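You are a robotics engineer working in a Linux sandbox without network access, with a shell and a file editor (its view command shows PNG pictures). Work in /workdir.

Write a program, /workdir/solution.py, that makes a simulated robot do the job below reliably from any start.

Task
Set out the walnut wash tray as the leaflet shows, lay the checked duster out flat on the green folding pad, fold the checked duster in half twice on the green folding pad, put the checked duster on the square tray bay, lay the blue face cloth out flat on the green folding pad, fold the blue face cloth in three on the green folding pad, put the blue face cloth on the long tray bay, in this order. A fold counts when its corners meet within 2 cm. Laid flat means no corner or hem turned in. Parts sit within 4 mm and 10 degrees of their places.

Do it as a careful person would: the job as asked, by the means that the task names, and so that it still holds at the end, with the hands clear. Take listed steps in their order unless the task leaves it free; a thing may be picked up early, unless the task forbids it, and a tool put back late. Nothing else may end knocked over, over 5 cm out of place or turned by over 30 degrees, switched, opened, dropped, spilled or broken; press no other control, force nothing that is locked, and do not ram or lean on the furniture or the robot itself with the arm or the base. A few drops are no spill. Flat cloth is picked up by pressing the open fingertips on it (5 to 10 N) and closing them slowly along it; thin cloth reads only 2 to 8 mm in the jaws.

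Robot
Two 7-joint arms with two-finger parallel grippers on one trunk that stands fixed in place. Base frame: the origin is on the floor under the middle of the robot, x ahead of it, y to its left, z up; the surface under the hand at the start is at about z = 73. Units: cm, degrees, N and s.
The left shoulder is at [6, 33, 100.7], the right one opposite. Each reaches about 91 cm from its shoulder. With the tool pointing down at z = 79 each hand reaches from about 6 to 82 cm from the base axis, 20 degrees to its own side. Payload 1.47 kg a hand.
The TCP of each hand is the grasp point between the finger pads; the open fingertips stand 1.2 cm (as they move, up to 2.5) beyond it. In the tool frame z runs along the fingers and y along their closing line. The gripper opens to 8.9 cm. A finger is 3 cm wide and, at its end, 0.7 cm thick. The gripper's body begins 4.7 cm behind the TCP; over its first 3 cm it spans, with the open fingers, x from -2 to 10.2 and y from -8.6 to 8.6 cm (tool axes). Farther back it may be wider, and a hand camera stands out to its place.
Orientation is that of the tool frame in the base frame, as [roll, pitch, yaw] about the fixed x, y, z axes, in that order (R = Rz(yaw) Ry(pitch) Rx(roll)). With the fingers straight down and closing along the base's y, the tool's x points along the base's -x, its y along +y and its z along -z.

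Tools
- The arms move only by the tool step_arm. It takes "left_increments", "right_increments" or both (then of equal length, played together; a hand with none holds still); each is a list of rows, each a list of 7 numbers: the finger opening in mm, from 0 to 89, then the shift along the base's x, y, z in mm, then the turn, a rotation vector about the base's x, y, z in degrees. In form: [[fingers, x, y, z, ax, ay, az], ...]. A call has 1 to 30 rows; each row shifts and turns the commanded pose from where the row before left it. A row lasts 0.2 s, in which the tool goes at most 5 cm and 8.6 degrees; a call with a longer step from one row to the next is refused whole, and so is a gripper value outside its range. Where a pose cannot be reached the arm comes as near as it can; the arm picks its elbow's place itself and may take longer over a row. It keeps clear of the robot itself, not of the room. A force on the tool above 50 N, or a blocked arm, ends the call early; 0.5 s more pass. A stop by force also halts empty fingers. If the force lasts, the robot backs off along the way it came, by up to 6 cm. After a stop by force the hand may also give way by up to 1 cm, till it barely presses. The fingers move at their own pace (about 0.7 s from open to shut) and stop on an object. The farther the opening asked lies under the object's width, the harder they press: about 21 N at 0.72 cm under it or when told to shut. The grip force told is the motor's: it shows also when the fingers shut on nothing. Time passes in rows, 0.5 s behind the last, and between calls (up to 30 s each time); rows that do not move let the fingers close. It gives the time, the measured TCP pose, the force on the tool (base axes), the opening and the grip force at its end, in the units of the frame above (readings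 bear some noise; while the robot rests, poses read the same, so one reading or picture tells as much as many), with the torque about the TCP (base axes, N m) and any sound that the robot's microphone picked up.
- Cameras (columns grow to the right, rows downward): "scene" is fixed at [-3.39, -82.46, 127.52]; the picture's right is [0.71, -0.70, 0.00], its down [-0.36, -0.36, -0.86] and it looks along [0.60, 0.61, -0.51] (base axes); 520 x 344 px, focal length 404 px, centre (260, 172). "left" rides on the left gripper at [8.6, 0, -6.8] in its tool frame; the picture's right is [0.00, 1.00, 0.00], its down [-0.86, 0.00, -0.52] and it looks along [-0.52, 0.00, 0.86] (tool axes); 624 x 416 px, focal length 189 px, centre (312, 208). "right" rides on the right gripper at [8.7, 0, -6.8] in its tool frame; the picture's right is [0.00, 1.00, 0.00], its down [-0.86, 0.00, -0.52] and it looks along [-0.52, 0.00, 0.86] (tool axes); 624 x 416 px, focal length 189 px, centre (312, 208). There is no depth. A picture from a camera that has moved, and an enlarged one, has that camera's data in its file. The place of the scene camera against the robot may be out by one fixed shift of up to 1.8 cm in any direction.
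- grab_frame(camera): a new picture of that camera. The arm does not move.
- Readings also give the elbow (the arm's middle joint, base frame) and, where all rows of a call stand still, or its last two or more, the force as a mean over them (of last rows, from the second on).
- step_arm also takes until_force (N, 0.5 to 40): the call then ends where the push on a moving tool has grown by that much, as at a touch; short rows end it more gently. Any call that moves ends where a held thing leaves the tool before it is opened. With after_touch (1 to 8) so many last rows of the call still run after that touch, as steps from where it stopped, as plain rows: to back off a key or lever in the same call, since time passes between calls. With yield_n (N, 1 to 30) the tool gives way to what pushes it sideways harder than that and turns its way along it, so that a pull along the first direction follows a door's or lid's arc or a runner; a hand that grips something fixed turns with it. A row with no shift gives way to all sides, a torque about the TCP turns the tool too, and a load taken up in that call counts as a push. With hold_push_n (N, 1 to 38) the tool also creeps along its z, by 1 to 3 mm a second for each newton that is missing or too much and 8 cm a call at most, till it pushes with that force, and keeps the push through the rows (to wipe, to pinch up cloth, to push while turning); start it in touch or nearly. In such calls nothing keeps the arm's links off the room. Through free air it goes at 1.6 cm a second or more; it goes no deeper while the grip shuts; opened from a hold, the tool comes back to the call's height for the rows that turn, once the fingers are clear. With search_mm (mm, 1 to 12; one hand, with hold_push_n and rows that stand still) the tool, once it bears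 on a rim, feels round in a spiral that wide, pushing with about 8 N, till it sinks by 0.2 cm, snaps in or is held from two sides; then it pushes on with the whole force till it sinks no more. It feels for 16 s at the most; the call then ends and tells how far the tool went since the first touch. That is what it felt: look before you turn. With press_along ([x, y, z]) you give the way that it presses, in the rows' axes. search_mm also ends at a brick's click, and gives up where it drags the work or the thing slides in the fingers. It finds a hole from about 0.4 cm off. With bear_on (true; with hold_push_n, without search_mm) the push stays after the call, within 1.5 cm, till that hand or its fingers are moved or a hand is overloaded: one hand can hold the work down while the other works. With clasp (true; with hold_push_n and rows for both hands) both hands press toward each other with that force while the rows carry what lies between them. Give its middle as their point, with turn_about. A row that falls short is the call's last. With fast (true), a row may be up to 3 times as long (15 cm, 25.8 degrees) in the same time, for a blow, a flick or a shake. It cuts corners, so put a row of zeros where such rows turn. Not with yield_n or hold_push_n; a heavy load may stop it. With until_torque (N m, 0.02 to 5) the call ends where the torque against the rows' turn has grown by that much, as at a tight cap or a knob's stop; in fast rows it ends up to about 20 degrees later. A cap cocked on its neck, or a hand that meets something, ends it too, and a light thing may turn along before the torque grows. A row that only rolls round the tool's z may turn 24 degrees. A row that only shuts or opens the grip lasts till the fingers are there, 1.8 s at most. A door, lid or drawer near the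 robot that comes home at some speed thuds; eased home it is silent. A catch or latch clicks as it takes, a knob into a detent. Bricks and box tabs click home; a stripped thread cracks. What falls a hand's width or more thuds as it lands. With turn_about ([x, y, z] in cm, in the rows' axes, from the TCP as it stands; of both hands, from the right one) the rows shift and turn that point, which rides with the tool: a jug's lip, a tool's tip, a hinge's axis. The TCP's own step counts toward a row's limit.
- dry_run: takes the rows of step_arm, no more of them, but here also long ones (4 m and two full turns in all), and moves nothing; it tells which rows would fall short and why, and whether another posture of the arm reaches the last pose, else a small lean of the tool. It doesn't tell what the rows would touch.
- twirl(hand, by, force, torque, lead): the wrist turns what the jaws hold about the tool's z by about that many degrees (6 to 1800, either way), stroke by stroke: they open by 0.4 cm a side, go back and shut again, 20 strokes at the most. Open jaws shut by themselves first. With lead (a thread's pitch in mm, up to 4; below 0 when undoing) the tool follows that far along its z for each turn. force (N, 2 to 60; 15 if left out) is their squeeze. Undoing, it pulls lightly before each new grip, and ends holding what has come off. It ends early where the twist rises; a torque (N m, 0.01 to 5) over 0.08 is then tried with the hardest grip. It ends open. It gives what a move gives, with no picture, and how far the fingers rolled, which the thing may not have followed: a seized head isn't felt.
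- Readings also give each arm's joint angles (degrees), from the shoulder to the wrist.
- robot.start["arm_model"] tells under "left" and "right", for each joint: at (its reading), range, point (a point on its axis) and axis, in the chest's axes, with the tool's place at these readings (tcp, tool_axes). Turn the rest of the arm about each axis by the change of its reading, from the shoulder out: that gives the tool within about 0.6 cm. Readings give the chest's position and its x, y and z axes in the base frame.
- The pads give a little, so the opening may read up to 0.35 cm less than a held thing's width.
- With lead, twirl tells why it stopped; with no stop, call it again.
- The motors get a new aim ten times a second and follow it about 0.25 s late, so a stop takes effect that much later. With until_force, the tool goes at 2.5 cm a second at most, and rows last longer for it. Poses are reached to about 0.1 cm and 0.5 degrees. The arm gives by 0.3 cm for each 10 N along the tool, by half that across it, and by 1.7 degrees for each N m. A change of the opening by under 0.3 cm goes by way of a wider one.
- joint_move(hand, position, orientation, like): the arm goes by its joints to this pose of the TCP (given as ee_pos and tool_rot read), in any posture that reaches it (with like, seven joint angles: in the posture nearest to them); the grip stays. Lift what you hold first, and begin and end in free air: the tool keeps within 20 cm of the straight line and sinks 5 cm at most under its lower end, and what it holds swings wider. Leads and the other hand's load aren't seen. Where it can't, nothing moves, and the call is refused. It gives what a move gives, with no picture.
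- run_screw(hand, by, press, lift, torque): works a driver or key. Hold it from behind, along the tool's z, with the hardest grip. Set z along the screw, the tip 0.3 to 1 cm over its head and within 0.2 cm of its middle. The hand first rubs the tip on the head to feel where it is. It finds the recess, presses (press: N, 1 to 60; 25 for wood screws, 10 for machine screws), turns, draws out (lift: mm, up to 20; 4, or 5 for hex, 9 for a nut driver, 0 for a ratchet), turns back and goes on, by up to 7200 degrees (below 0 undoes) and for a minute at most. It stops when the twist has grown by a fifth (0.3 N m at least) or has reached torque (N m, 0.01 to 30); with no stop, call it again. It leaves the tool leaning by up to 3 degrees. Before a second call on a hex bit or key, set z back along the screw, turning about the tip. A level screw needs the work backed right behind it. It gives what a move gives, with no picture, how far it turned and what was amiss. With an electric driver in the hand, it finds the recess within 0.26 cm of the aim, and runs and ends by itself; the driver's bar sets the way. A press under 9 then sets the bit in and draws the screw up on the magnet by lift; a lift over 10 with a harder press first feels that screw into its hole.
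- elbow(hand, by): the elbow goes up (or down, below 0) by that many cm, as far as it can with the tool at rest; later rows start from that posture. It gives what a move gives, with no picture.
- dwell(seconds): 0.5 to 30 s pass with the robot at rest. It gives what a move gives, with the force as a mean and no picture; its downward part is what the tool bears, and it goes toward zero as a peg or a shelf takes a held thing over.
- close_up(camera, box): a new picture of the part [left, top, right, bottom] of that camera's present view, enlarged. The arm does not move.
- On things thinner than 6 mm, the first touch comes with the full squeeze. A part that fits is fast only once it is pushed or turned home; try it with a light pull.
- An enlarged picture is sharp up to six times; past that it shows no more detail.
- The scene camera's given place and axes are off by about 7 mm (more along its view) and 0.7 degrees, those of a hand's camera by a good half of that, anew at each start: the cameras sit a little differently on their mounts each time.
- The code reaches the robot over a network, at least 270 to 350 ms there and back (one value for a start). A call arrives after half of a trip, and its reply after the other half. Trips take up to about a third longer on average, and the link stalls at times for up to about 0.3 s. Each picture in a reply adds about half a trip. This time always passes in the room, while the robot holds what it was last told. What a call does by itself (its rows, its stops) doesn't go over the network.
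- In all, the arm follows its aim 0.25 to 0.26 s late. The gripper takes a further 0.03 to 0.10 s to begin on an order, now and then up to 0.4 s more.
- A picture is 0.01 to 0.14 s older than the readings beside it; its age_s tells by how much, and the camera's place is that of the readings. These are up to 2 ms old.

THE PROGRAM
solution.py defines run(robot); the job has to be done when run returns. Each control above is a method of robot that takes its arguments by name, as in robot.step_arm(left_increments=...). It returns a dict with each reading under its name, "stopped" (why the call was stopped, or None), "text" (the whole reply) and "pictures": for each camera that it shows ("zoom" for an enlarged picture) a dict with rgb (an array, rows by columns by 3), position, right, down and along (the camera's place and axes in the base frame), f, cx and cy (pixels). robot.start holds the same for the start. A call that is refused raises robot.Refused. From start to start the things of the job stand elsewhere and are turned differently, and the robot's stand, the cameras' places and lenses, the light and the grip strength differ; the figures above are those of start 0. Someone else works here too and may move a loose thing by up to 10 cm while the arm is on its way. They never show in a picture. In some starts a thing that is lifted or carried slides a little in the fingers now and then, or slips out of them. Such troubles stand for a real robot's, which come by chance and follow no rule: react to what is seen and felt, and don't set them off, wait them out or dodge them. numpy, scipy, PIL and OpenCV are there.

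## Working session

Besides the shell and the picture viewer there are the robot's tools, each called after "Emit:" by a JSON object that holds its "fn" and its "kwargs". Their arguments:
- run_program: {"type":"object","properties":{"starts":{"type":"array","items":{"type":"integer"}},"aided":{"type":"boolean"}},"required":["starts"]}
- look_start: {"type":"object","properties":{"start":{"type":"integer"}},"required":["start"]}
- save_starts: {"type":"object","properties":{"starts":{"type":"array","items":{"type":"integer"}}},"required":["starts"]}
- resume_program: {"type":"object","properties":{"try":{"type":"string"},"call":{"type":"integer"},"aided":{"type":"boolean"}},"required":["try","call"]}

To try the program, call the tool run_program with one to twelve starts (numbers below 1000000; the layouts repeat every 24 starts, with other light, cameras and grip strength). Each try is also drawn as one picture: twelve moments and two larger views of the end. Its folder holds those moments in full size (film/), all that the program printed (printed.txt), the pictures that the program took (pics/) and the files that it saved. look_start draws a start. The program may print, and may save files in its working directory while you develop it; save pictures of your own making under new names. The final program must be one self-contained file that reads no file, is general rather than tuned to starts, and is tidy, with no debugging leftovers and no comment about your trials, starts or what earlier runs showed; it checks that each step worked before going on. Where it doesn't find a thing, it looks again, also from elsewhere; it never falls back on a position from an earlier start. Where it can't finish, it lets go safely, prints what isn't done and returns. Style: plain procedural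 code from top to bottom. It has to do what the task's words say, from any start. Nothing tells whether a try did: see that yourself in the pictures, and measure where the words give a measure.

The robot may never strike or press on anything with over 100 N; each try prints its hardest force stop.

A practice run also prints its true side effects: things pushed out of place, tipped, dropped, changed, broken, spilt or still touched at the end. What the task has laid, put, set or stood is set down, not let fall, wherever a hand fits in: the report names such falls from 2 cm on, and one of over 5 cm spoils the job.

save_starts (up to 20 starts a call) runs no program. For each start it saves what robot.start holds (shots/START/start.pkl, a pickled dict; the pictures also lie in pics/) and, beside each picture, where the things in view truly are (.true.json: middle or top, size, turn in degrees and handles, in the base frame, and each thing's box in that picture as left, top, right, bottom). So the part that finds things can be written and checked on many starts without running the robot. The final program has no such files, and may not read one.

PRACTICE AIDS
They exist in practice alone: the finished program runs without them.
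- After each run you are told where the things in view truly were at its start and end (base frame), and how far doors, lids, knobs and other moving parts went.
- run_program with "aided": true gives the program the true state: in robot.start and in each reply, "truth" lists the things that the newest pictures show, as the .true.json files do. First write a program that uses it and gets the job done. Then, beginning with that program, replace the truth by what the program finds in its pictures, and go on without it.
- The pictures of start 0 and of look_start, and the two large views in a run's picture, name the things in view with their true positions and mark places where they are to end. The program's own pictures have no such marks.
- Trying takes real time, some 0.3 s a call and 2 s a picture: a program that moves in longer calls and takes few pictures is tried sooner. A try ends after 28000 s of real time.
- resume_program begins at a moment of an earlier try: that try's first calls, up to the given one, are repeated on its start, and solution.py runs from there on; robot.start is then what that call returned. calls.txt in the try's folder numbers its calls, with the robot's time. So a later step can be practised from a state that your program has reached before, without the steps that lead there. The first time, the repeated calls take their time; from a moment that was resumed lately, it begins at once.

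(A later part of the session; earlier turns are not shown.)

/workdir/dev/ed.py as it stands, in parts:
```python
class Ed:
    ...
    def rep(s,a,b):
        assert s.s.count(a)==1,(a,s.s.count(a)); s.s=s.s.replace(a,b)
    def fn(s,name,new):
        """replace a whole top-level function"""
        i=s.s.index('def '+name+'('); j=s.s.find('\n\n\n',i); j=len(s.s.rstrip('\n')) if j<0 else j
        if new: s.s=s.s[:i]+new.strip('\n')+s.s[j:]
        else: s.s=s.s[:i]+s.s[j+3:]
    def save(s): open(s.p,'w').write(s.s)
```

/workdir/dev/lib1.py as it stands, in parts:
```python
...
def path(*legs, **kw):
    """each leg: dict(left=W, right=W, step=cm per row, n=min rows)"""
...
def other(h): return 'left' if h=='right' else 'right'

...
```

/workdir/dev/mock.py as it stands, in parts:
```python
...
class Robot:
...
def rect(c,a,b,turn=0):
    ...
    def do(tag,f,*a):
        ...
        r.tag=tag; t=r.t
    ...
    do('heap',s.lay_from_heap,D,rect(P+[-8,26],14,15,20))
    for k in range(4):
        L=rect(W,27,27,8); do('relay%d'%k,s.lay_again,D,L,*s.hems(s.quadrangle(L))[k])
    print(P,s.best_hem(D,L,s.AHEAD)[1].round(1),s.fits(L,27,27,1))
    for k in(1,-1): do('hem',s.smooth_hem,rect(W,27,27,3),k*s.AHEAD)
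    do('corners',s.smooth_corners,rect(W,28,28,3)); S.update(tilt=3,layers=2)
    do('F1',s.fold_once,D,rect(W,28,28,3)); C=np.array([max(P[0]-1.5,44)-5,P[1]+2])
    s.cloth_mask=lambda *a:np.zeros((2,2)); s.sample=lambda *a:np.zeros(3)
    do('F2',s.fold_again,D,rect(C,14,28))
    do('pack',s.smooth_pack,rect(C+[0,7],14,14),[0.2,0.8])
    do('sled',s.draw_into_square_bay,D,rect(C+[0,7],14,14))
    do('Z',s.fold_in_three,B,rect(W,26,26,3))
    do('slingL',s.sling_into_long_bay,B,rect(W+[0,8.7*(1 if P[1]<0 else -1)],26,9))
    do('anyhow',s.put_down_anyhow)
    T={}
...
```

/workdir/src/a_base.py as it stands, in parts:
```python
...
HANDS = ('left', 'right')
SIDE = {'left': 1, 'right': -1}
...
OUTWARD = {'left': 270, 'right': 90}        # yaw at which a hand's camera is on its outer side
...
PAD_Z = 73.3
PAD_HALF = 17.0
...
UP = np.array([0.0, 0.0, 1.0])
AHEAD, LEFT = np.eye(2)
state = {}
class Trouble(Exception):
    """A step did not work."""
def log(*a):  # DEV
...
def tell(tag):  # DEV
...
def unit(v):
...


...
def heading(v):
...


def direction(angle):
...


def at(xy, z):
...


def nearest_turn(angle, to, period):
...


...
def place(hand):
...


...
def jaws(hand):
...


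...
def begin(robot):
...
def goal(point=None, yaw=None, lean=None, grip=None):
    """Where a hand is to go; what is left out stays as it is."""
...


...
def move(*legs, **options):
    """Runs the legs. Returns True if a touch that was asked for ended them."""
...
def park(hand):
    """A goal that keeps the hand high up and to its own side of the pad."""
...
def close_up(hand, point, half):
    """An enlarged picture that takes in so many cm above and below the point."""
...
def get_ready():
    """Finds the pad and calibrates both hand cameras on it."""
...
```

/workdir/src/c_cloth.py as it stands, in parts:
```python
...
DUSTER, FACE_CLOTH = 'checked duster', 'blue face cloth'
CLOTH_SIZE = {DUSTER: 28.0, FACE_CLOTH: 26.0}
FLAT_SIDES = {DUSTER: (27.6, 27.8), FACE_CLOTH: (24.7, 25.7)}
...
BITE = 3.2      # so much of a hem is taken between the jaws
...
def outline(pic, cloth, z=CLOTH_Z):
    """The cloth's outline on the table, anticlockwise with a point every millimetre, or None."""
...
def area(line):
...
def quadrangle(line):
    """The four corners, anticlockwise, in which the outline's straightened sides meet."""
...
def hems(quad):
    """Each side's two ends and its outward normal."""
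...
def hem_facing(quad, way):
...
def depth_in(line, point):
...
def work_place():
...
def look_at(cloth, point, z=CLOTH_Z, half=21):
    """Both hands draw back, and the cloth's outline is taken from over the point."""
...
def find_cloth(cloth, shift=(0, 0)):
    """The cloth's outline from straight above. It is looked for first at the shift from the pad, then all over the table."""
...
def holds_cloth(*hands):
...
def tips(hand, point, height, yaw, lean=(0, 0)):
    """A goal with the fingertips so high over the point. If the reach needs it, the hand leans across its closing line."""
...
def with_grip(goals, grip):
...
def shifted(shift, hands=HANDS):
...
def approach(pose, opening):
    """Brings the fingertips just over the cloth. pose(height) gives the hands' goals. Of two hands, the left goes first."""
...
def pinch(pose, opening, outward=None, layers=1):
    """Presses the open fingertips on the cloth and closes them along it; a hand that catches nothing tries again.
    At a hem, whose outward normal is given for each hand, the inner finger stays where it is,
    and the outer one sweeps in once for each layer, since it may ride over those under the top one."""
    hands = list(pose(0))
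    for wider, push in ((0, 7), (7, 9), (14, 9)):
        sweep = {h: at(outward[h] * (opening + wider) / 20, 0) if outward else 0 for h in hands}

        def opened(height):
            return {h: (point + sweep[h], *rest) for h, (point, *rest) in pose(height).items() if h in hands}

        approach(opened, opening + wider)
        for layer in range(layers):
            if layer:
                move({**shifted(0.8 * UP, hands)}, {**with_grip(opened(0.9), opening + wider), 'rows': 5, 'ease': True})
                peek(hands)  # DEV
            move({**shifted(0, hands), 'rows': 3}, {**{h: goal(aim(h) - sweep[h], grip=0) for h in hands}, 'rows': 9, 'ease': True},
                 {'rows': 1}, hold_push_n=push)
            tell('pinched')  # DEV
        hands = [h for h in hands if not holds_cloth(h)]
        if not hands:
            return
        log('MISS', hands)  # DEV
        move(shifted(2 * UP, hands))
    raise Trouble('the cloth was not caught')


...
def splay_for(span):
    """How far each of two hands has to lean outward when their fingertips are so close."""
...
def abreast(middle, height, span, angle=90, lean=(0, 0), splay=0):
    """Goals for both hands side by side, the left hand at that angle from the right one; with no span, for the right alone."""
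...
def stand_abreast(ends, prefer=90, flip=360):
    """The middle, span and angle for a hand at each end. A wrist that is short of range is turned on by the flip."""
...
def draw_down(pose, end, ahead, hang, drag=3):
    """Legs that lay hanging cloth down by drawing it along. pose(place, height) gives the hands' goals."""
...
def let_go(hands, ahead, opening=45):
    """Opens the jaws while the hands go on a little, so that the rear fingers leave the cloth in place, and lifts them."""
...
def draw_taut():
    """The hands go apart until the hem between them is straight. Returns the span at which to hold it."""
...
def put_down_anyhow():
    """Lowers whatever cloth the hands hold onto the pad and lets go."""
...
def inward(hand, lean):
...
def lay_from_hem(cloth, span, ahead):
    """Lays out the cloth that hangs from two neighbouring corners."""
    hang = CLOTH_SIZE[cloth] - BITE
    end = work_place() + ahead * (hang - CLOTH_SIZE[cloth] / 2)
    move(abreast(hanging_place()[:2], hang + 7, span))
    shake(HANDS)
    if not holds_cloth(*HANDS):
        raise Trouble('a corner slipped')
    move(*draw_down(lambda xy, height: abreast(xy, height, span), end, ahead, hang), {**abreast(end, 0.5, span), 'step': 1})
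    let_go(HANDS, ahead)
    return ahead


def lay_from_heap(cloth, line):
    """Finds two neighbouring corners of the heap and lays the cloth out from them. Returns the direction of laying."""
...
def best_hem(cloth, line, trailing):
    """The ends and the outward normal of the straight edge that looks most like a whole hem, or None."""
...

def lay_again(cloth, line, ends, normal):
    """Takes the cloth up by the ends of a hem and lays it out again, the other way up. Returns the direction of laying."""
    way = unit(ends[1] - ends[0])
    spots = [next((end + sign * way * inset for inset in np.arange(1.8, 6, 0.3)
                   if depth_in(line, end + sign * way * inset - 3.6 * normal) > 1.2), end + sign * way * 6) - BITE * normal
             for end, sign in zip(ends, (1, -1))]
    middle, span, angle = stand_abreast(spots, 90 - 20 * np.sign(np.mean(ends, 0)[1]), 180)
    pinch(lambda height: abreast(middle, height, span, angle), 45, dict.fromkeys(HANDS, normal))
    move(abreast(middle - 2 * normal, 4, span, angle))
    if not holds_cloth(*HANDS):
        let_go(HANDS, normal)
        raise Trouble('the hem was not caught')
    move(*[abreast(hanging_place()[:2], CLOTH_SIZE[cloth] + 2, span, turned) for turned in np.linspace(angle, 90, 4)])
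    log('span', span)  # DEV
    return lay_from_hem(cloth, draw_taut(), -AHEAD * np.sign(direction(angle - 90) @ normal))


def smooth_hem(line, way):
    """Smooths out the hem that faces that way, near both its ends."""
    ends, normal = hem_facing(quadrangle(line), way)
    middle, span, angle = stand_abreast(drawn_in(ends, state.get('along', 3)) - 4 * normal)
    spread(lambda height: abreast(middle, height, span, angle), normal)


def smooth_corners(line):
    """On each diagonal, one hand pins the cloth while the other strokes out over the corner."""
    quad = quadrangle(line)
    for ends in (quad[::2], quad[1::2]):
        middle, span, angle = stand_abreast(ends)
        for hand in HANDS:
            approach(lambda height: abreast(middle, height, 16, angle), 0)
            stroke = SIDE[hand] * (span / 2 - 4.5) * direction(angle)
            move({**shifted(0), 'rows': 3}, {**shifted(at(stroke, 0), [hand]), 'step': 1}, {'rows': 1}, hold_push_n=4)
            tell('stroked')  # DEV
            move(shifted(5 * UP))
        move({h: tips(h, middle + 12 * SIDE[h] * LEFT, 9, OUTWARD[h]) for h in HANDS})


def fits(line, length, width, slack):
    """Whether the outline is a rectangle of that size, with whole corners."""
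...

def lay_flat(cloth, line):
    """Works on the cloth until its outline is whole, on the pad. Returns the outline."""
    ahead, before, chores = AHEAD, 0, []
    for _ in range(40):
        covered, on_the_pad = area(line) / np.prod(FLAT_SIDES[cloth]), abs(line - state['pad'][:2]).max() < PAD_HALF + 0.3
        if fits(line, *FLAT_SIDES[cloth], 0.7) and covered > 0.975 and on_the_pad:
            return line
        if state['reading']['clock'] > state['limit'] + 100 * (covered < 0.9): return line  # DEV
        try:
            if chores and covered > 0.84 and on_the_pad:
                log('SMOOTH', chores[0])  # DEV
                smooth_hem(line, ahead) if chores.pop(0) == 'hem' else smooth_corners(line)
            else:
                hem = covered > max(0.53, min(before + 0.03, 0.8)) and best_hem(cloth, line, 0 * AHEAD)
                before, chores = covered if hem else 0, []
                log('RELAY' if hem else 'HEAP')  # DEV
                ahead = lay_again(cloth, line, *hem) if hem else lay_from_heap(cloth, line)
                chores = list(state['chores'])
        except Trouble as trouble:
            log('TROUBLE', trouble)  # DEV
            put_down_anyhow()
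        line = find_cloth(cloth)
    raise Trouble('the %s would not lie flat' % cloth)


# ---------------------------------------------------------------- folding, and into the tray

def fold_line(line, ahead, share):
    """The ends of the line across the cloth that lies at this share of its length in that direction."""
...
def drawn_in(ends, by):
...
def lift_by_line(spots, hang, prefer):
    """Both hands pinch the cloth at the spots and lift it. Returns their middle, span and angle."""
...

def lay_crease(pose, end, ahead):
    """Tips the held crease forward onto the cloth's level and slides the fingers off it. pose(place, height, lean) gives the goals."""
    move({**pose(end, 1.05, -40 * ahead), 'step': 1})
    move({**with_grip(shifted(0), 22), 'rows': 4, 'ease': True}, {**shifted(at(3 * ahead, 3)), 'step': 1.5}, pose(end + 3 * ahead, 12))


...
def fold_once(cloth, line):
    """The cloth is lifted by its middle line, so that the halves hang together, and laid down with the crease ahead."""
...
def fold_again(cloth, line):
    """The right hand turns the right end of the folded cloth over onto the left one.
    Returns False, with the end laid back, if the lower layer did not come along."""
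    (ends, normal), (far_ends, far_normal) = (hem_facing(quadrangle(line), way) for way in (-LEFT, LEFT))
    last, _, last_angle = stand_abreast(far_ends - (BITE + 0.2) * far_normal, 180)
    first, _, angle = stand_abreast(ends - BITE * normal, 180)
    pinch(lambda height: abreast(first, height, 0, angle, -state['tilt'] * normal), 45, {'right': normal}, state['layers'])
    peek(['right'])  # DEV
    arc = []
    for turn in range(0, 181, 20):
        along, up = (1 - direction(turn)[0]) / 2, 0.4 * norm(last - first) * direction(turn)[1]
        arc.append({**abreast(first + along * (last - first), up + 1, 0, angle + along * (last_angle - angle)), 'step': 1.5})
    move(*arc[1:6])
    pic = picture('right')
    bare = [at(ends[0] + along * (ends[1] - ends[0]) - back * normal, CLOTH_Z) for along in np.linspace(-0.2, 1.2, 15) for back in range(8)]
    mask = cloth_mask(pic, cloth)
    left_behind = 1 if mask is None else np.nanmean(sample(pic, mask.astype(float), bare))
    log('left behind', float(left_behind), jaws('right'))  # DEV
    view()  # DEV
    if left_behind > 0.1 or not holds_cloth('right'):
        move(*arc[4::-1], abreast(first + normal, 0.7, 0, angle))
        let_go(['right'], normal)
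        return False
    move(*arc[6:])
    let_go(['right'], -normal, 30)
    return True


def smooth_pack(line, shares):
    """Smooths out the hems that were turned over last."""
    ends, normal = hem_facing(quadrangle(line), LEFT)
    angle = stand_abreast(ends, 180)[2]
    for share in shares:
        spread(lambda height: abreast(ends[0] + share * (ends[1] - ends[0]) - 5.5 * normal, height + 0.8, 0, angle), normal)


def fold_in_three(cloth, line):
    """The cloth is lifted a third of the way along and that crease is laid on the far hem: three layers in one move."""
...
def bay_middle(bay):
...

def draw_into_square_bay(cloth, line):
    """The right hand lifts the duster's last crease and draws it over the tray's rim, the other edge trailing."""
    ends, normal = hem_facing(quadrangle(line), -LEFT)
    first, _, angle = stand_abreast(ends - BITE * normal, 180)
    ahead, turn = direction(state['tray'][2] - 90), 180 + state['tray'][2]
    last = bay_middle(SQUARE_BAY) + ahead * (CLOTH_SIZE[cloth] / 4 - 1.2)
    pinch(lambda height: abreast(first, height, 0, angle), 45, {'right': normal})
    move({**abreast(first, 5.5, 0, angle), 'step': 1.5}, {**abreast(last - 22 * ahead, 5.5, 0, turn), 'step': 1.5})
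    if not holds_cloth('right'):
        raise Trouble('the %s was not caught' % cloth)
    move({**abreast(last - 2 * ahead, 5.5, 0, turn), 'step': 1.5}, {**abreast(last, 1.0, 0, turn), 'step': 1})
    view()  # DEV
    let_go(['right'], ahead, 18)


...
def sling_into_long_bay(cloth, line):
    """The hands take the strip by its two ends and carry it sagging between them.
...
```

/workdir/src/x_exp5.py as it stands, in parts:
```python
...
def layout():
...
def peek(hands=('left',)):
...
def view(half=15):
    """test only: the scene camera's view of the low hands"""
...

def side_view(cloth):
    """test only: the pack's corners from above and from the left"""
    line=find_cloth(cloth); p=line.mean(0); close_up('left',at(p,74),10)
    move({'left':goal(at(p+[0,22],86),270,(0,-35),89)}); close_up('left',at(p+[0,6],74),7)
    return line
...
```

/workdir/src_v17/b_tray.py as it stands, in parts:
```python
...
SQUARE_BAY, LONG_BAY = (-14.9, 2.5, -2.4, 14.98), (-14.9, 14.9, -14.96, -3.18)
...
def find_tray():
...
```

View /workdir/dev/m.png

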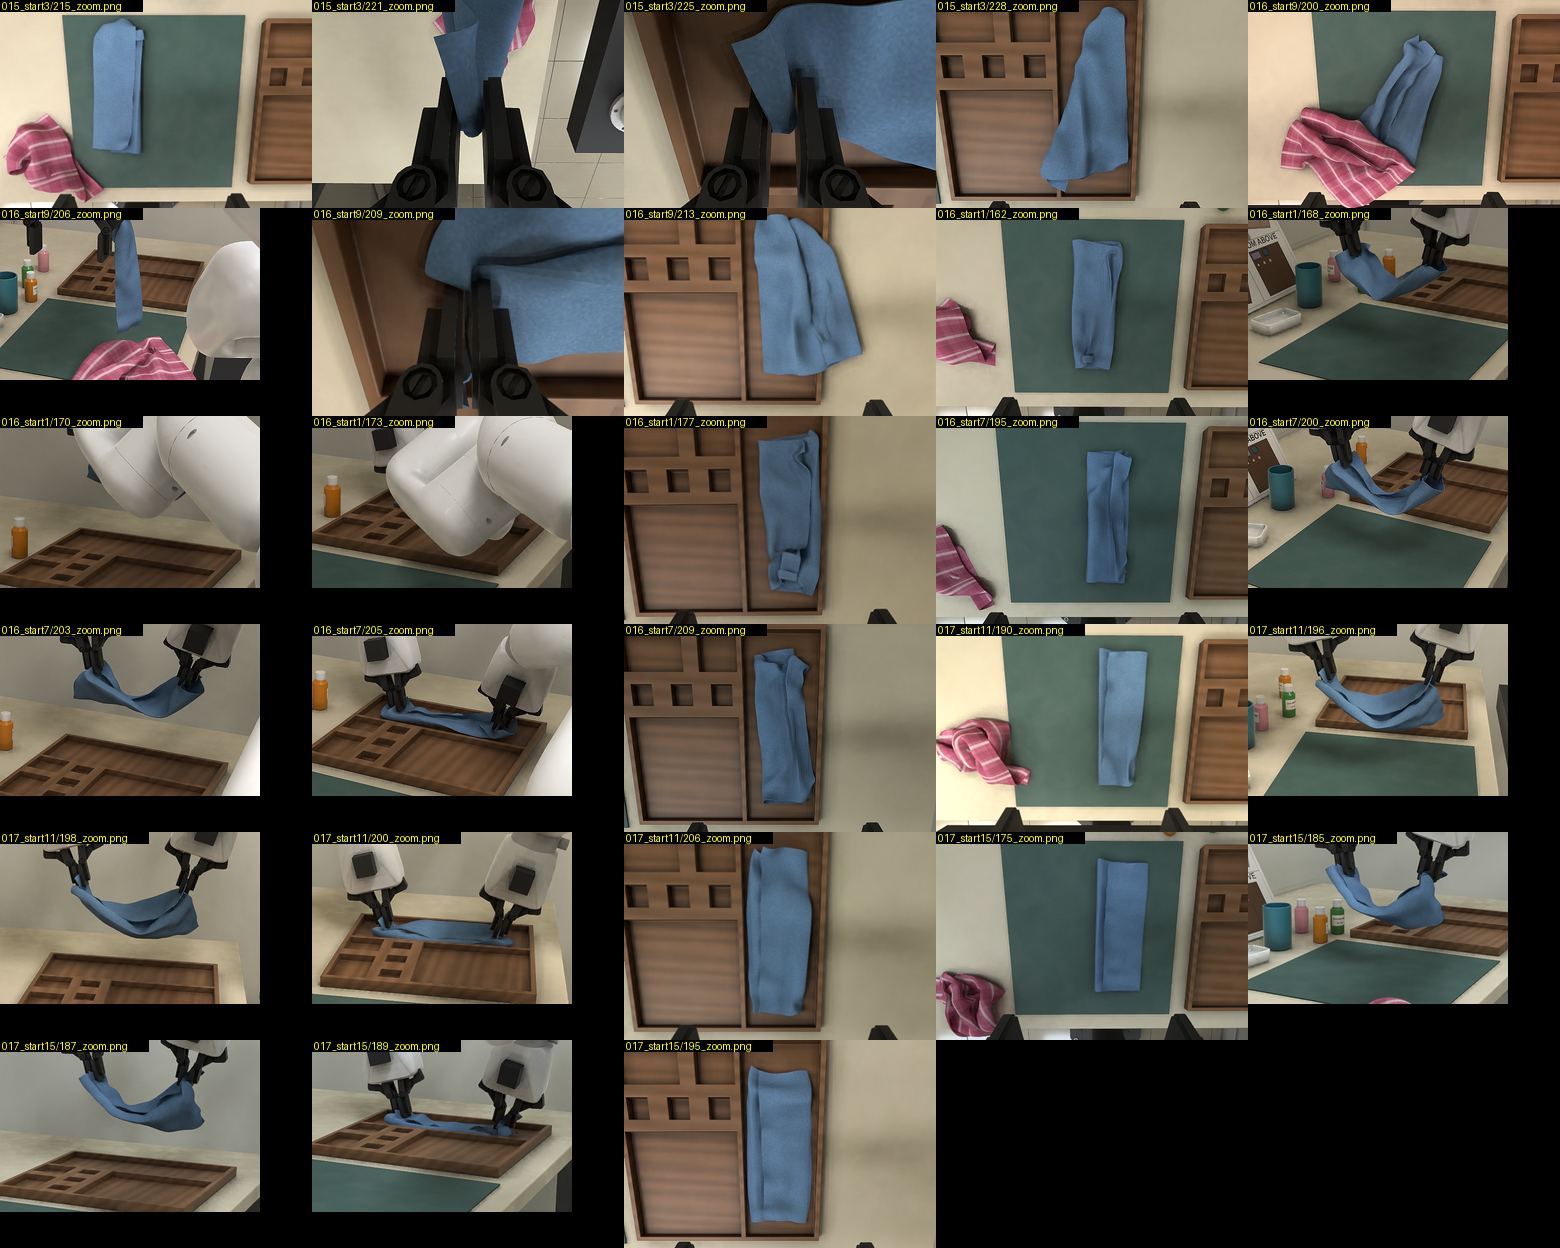

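```bash
cd /workdir && cp -r src src_v18 && cat > /tmp/e1.py <<'EOF'
import sys; sys.path.insert(0,'/workdir/dev')
from ed import Ed
e=Ed('c_cloth.py')
e.fn('smooth_corners','')
e.fn('smooth_hem','''
def draw_smooth(cloth, line, way):
    """Presses the fingertips on the ends of the hem that faces that way and draws the cloth along, which smooths what trails."""
    spots, normal = hem_facing(quadrangle(line), way)
    spots = [next((spot - back * normal for back in np.arange(0, 4, 0.1) if depth_in(line, spot - back * normal) > 1.9), spot)
             for spot in drawn_in(spots, 2.4)]
    middle, span, angle = stand_abreast(spots)
    approach(lambda height: abreast(middle, height, span, angle), 0)
    end = work_place() + way * (CLOTH_SIZE[cloth] / 2 - 0.6)
    end += way * np.clip((middle - end) @ way + 3, 0, 1)
    move({**shifted(0), 'rows': 3}, {**abreast(end, 0.7, span + 0.6), 'step': 0.6}, hold_push_n=5)
    move(shifted(8 * UP))
''')
e.rep("end = work_place() + ahead * (hang - CLOTH_SIZE[cloth] / 2)\n","end = np.maximum(work_place() + ahead * (hang - CLOTH_SIZE[cloth] / 2 + 3), [29, -np.inf])\n")
e.rep('''def lay_again(cloth, line, ends, normal):
    """Takes the cloth up by the ends of a hem and lays it out again, the other way up. Returns the direction of laying."""''',
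'''def lay_again(cloth, line, ends, normal, face):
    """Takes the cloth up by the ends of a hem and lays it out again, with face -1 the other way up. Returns the direction of laying."""''')
e.rep("draw_taut(), -AHEAD * np.sign(","draw_taut(), face * AHEAD * np.sign(")
e.fn('lay_flat','''
def lay_flat(cloth, line):
    """Works on the cloth until its outline is whole, on the pad. Returns the outline."""
    ahead, before, face, worth_drawing = AHEAD, 0, -1, []
    face = state['face']  # DEV
    for _ in range(40):
        covered, on_the_pad = area(line) / np.prod(FLAT_SIDES[cloth]), abs(line - state['pad'][:2]).max() < PAD_HALF + 0.3
        if fits(line, *FLAT_SIDES[cloth], 0.7) and covered > 0.97 and on_the_pad:
            return line
        if state['reading']['clock'] > state['limit'] + 100 * (covered < 0.92): return line  # DEV
        try:
            if worth_drawing and covered > worth_drawing.pop(0):
                ahead = -ahead
                log('SMOOTH', 'd')  # DEV
                draw_smooth(cloth, line, ahead)
            else:
                hem = covered > max(0.53, min(before + 0.03, 0.8)) and best_hem(cloth, line, 0 * AHEAD)
                before, face, worth_drawing = covered if hem else 0, -face if hem else face, []
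                log(('RELAY' if face > 0 else 'VRELAY') if hem else 'HEAP')  # DEV
                ahead = lay_again(cloth, line, *hem, face) if hem else lay_from_heap(cloth, line)
                worth_drawing = [0.86, 0.95]
        except Trouble as trouble:
            log('TROUBLE', trouble)  # DEV
            put_down_anyhow()
        line = find_cloth(cloth)
    raise Trouble('the %s would not lie flat' % cloth)
''')
e.rep('''        for layer in range(layers):
            if layer:
''','''        for layer in range(layers):
            if layer and min(jaws(h) for h in hands) > 0.275:
                break
            if layer:
                peek(hands)  # DEV
''')
e.rep('''{**with_grip(opened(0.9), opening + wider), 'rows': 5, 'ease': True})
                peek(hands)  # DEV
''','''{**with_grip(opened(0.9), opening + wider), 'rows': 5, 'ease': True})
''')
e.rep("def lay_crease(pose, end, ahead):","def lay_crease(pose, end, ahead, level=1.05):")
e.rep('''    move({**pose(end, 1.05, -40 * ahead), 'step': 1})
    move({**with_grip(shifted(0), 22), 'rows': 4, 'ease': True}, {**shifted(at(3 * ahead, 3)), 'step': 1.5}, pose(end + 3 * ahead, 12))''',
'''    down = pose(end, level, -40 * ahead)
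    move({**down, 'step': 1})
    move({**with_grip(shifted(0, down), 22), 'rows': 4, 'ease': True}, {**shifted(at(3 * ahead, 3), down), 'step': 1.5},
         pose(end + 3 * ahead, 12))''')
e.rep("if left_behind > 0.1 or not","if left_behind > 0.5 or not")
e.fn('smooth_pack','''
def book(point, height, span, closed, gap=3.5):
    """Goals for the hands as they close like a book, by that angle; point is the place of the right hand once they have."""
    bend, turn = gap * math.pi / 2, math.radians(closed)
    apart = (span - bend) * math.cos(turn) + bend * np.sinc(turn / math.pi)
    lean = max(2.9 * (15 + closed / 45 - apart), 0)
    return {h: tips(h, point + (gap + SIDE[h] * apart) / 2 * LEFT, height, OUTWARD[h] - SIDE[h] * closed, inward(h, lean)) for h in HANDS}


def fold_like_a_book(cloth, span):
    """The cloth hangs from its first crease. The hands bring its two halves face to face and lay them down one upon the other."""
    hang, pad = CLOTH_SIZE[cloth] / 2 - 2.4, state['pad']
    end = np.array([max(pad[0] - 4, 42), pad[1] - 3])
    start = end + (hang + 4) * LEFT
    move({**book(np.array([end[0] - 5, pad[1]]), hang + 5, span, 0), 'step': 2})
    view()  # DEV
    move(*[{**book(start - (1 - closed / 90) * np.array([5, start[1] - pad[1]]), hang + 5, span, closed), 'rows': 3} for closed in range(15, 91, 15)], {'rows': 4})
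    view(); peek()  # DEV
    move(*draw_down(lambda point, height: book(point, height, span, 90), end, -LEFT, hang, 2)[1:])
    view()  # DEV
    move({'right': book(end, 1.05, span, 90)['right'], 'left': book(end, 2.2, span, 90)['left'], 'step': 1})
    move({'right': goal(grip=22), 'rows': 4, 'ease': True}, {**shifted(at(-3 * LEFT, 3), ['right']), 'step': 1.5}, {'right': park('right')})
    view()  # DEV
    move({'left': tips('left', end + 1.5 * LEFT, 2.6, 180), 'step': 1})
    lay_crease(lambda point, height, lean=(0, 0): {'left': tips('left', point, height, 180, lean)}, end, -LEFT, 1.8)


def fold_in_four(cloth, line, inset, rest):
    hang, pad = CLOTH_SIZE[cloth] / 2 - 2, state['pad']
    end = np.array([max(pad[0] + 2, 44), pad[1]])
    span = lift_by_line(drawn_in(fold_line(line, AHEAD, 0.5), inset), hang + 2, 90)[1]
    if rest:
        move(*draw_down(lambda point, height: abreast(point, height, span), end, AHEAD, hang, 2), {**abreast(end, 1, span), 'step': 1}, {'rows': 3})
        view()  # DEV
        move({**abreast(end - 7 * AHEAD, hang, span), 'step': 2})
    fold_like_a_book(cloth, span)


def fold_strip_like_a_book(cloth, line, inset):
    ends, normal = hem_facing(quadrangle(line), AHEAD)
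    middle, span, angle = stand_abreast(drawn_in(ends, inset) - 2.6 * normal)
    pinch(lambda height: abreast(middle, height, span, angle), 42, dict.fromkeys(HANDS, normal))
    move({**abreast(middle - 7 * normal, 12, span, angle), 'step': 2})
    fold_like_a_book(cloth, span)


def fold_again_by_line(cloth, line, retract, inset):
    near, far = sorted(fold_line(line, LEFT, 0.5), key=lambda end: end[0])
    way = unit(far - near)
    near = near + next(d for d in np.arange(-2, 3, 0.05) if depth_in(line, near + d * way) > 0) * way
    if retract:
        yaw = heading(way) + 180
        approach(lambda height: {'right': tips('right', near + 3.5 * way, height, yaw - 90)}, 0)
        move({**shifted(0, ['right']), 'rows': 3}, {**shifted(at(retract * way, 0), ['right']), 'step': 0.3}, {'rows': 1}, hold_push_n=4)
        move(shifted(6 * UP, ['right']))
        close_up('right', at(near, PAD_Z), 5)  # DEV
        move({'right': park('right')})
    hang, pad = CLOTH_SIZE[cloth] / 2 - 2, state['pad']
    end = np.array([max(pad[0] - 6, 38), np.clip(4, pad[1] - 2, pad[1] + 3.5)])
    middle, span, angle = stand_abreast([near + inset * way, far - 2.2 * way], 0 if end[1] > 0 else 180)
    pinch(lambda height: abreast(middle, height, span, angle, -(splay_for(span) - 4) * way), 48)
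    move({**abreast(middle, 3, span, angle), 'step': 1.5})
    peek(HANDS); view()  # DEV

    def pose(point, height, lean=(0, 0)):
        return abreast(point, height, span, nearest_turn(0, angle, 180), lean)

    move({**abreast(middle, hang + 2, span, angle), 'step': 2}, *draw_down(pose, end, -LEFT, hang, 2))
    lay_crease(pose, end, -LEFT, 1.4)
    move({h: goal(place(h) + at(SIDE[h] * (place('left') - place('right'))[:2] / 2, 4), lean=(0, 0)) for h in HANDS})
''')
e.fn('spread','')
e.fn('draw_into_square_bay','''
def draw_into_square_bay(cloth, line, way):
    """The right hand lifts the duster's last crease, which faces that way, and draws it over the tray's rim, the other edge trailing."""
    ends, normal = hem_facing(quadrangle(line), way)
    first, _, angle = stand_abreast(ends - BITE * normal, 180 + heading(way @ np.array([[0, 1], [-1, 0]])))
    ahead, turn = direction(state['tray'][2] - 90), 180 + state['tray'][2]
    last = bay_middle(SQUARE_BAY) + ahead * (CLOTH_SIZE[cloth] / 4 - 1.2)
    pinch(lambda height: abreast(first, height, 0, angle), 45, {'right': normal})
    pivot = first - 7 * normal
    move({**abreast(first, 4, 0, angle), 'step': 1.5},
         *[{**abreast(pivot + 8 * direction(a + 90), 4, 0, a), 'step': 1.5} for a in np.linspace(angle, turn, 7)[1:] if abs(turn - angle) > 45],
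         {**abreast(last - 22 * ahead, 5.5, 0, turn), 'step': 1.5})
    if not holds_cloth('right'):
        raise Trouble('the %s was not caught' % cloth)
    view()  # DEV
    move({**abreast(last - 2 * ahead, 5.5, 0, turn), 'step': 1.5}, {**abreast(last, 1.0, 0, turn), 'step': 1})
    let_go(['right'], ahead, 18)
''')
e.save()
EOF
python3 /tmp/e1.py && head -1 src/x_exp5.py > /dev/null; python3 - <<'EOF'
s=open('/workdir/src/x_exp5.py').read()
i=s.index('def side_view')
s=s[:i]+'''def side_view(cloth,way):
    """test only: the pack's corners from above and from the side"""
    line=find_cloth(cloth); p=line.mean(0); close_up('left',at(p,74),10)
    move({'left':goal(at(p+[0,22],86),270,(0,-35),89)}); close_up('left',at(p+[0,6],74),8)
    return line
def attempt(f,*a):
    try: f(*a)
    except Exception as e:
        import traceback; log('TROUBLE', e, traceback.format_exc()[-300:].replace('\\n','|')); put_down_anyhow()
def duster(k):
    cloth=DUSTER; state['limit']=300
    line=lay_flat(cloth,find_cloth(cloth,(2,26))); log('FOLD',PLAN[k]); v=PLAN[k]; way=-LEFT
    if v[0]=='C': fold_in_four(cloth,line,v[1],v[2]); way=v[3]*1.0
    else:
        fold_once(cloth,line); line=find_cloth(cloth)
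        if v[0]=='S': fold_strip_like_a_book(cloth,line,v[1]); way=v[2]*1.0
        if v[0]=='B': fold_again_by_line(cloth,line,v[1],v[2])
        if v[0]=='A': state.update(tilt=v[1],layers=4); fold_again(cloth,line)
    line=side_view(cloth,way)
    draw_into_square_bay(cloth,line,way)
    look_at(cloth,bay_middle(SQUARE_BAY),74.2,13)
def blue(k):
    cloth=FACE_CLOTH; state['limit']=state['reading']['clock']+220
    line=lay_flat(cloth,find_cloth(cloth,(14,30))); log('FOLD')
    state['short']=(3.0,2.4)[k%2]
    fold_in_three(cloth,line); line=side_view(cloth,0)
    state.update(tilt=5,layers=1)
    sling_into_long_bay(cloth,line)
    look_at(cloth,bay_middle(LONG_BAY),74.2,17)
def run(robot):
    begin(robot)
    k=STARTS.index(layout()); state['face']=(-1,1)[k%2]
    try:
        get_ready(); find_tray(); tell('ready')
        attempt(duster,k); log('BLUE'); attempt(blue,k)
    except Exception as e:
        import traceback; log(traceback.format_exc()[-500:])
    tell('end'); pickle.dump(state['replies'],open('log.pkl','wb'))
STARTS=[1,4,10,6,12,16,9,2,3,11,15,13]
PLAN=[('C',5.5,0,-AHEAD),('C',4.5,0,-LEFT),('C',5.5,1,-LEFT),('C',6.5,1,-AHEAD),('S',5.5,-AHEAD),('S',4.5,-LEFT),('B',0,0.9),('B',0.8,1.2),('B',1.3,1.5),('A',0),('A',1.5),('A',2.5)]
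'''
open('/workdir/src/x_exp6.py','w').write(s)
m=open('/workdir/dev/mock.py').read()
i=m.index("    for k in range(4):\n        L=rect"); j=m.index("    do('Z',")
m=m[:i]+'''    for k in range(4):
        L=rect(W,27,27,8); do('relay%d'%k,s.lay_again,D,L,*s.hems(s.quadrangle(L))[k],(1,-1)[k//2])
    for k in(1,-1): do('drag%d'%k,s.draw_smooth,D,rect(W-[3*k,0],27,27,3),k*s.AHEAD)
    S.update(tilt=3,layers=2)
    do('F1',s.fold_once,D,rect(W,28,28,3)); C=np.array([max(P[0]-1.5,44)-5,P[1]+2])
    s.cloth_mask=lambda *a:np.zeros((2,2)); s.sample=lambda *a:np.zeros(3)
    do('F2',s.fold_again,D,rect(C,14,28))
    do('book',s.fold_in_four,D,rect(W,28,28,3),5.5,1)
    do('sbook',s.fold_strip_like_a_book,D,rect(C,14,28),5.5)
    do('B',s.fold_again_by_line,D,rect(C,14,28),0.8,1.2)
    do('sled',s.draw_into_square_bay,D,rect(C+[0,7],14,14),-s.LEFT)
    do('sled2',s.draw_into_square_bay,D,rect(np.array([max(P[0]-4,42)-1.5,P[1]+2]),14,14),-s.AHEAD)
'''+m[j:]
open('/workdir/dev/mock.py','w').write(m)
EOF
cat src/a_base.py src/b_tray.py src/c_cloth.py src/x_exp6.py > solution.py; python3 dev/undef.py; python3 dev/mock.py 2>&1 | cut -c1-260
```

```text
undefined set()
unused ['set_out_tray'] dups []
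    short of the bay 15.899999999999999 [11.86675547 -9.17497219]
   F1 rclear=0.9
   book llean=52
   sbook llean=52
    short of the bay 2.4 [ 15. -54.]
   F1 rclear=0.9
   slingL llean=56
    short of the bay 0.8999999999999999 [ 15. -52.]
   slingL llean=54
   F1 rclear=0.9
   B hands=(2.1, [50.0, -3.0, 80.0], [180.0, -6.0, 36.0], [39.0, -3.0, 80.0], [360.0, 13.0, 40.0])
   slingL llean=52
   F1 rclear=0.9
   F1 rclear=0.9
   look hands=(2.1, [40.0, -5.0, 96.0], [3.0, 0.0, -0.0], [49.0, -16.0, 97.0], [129.0, -0.0, -0.0])
```

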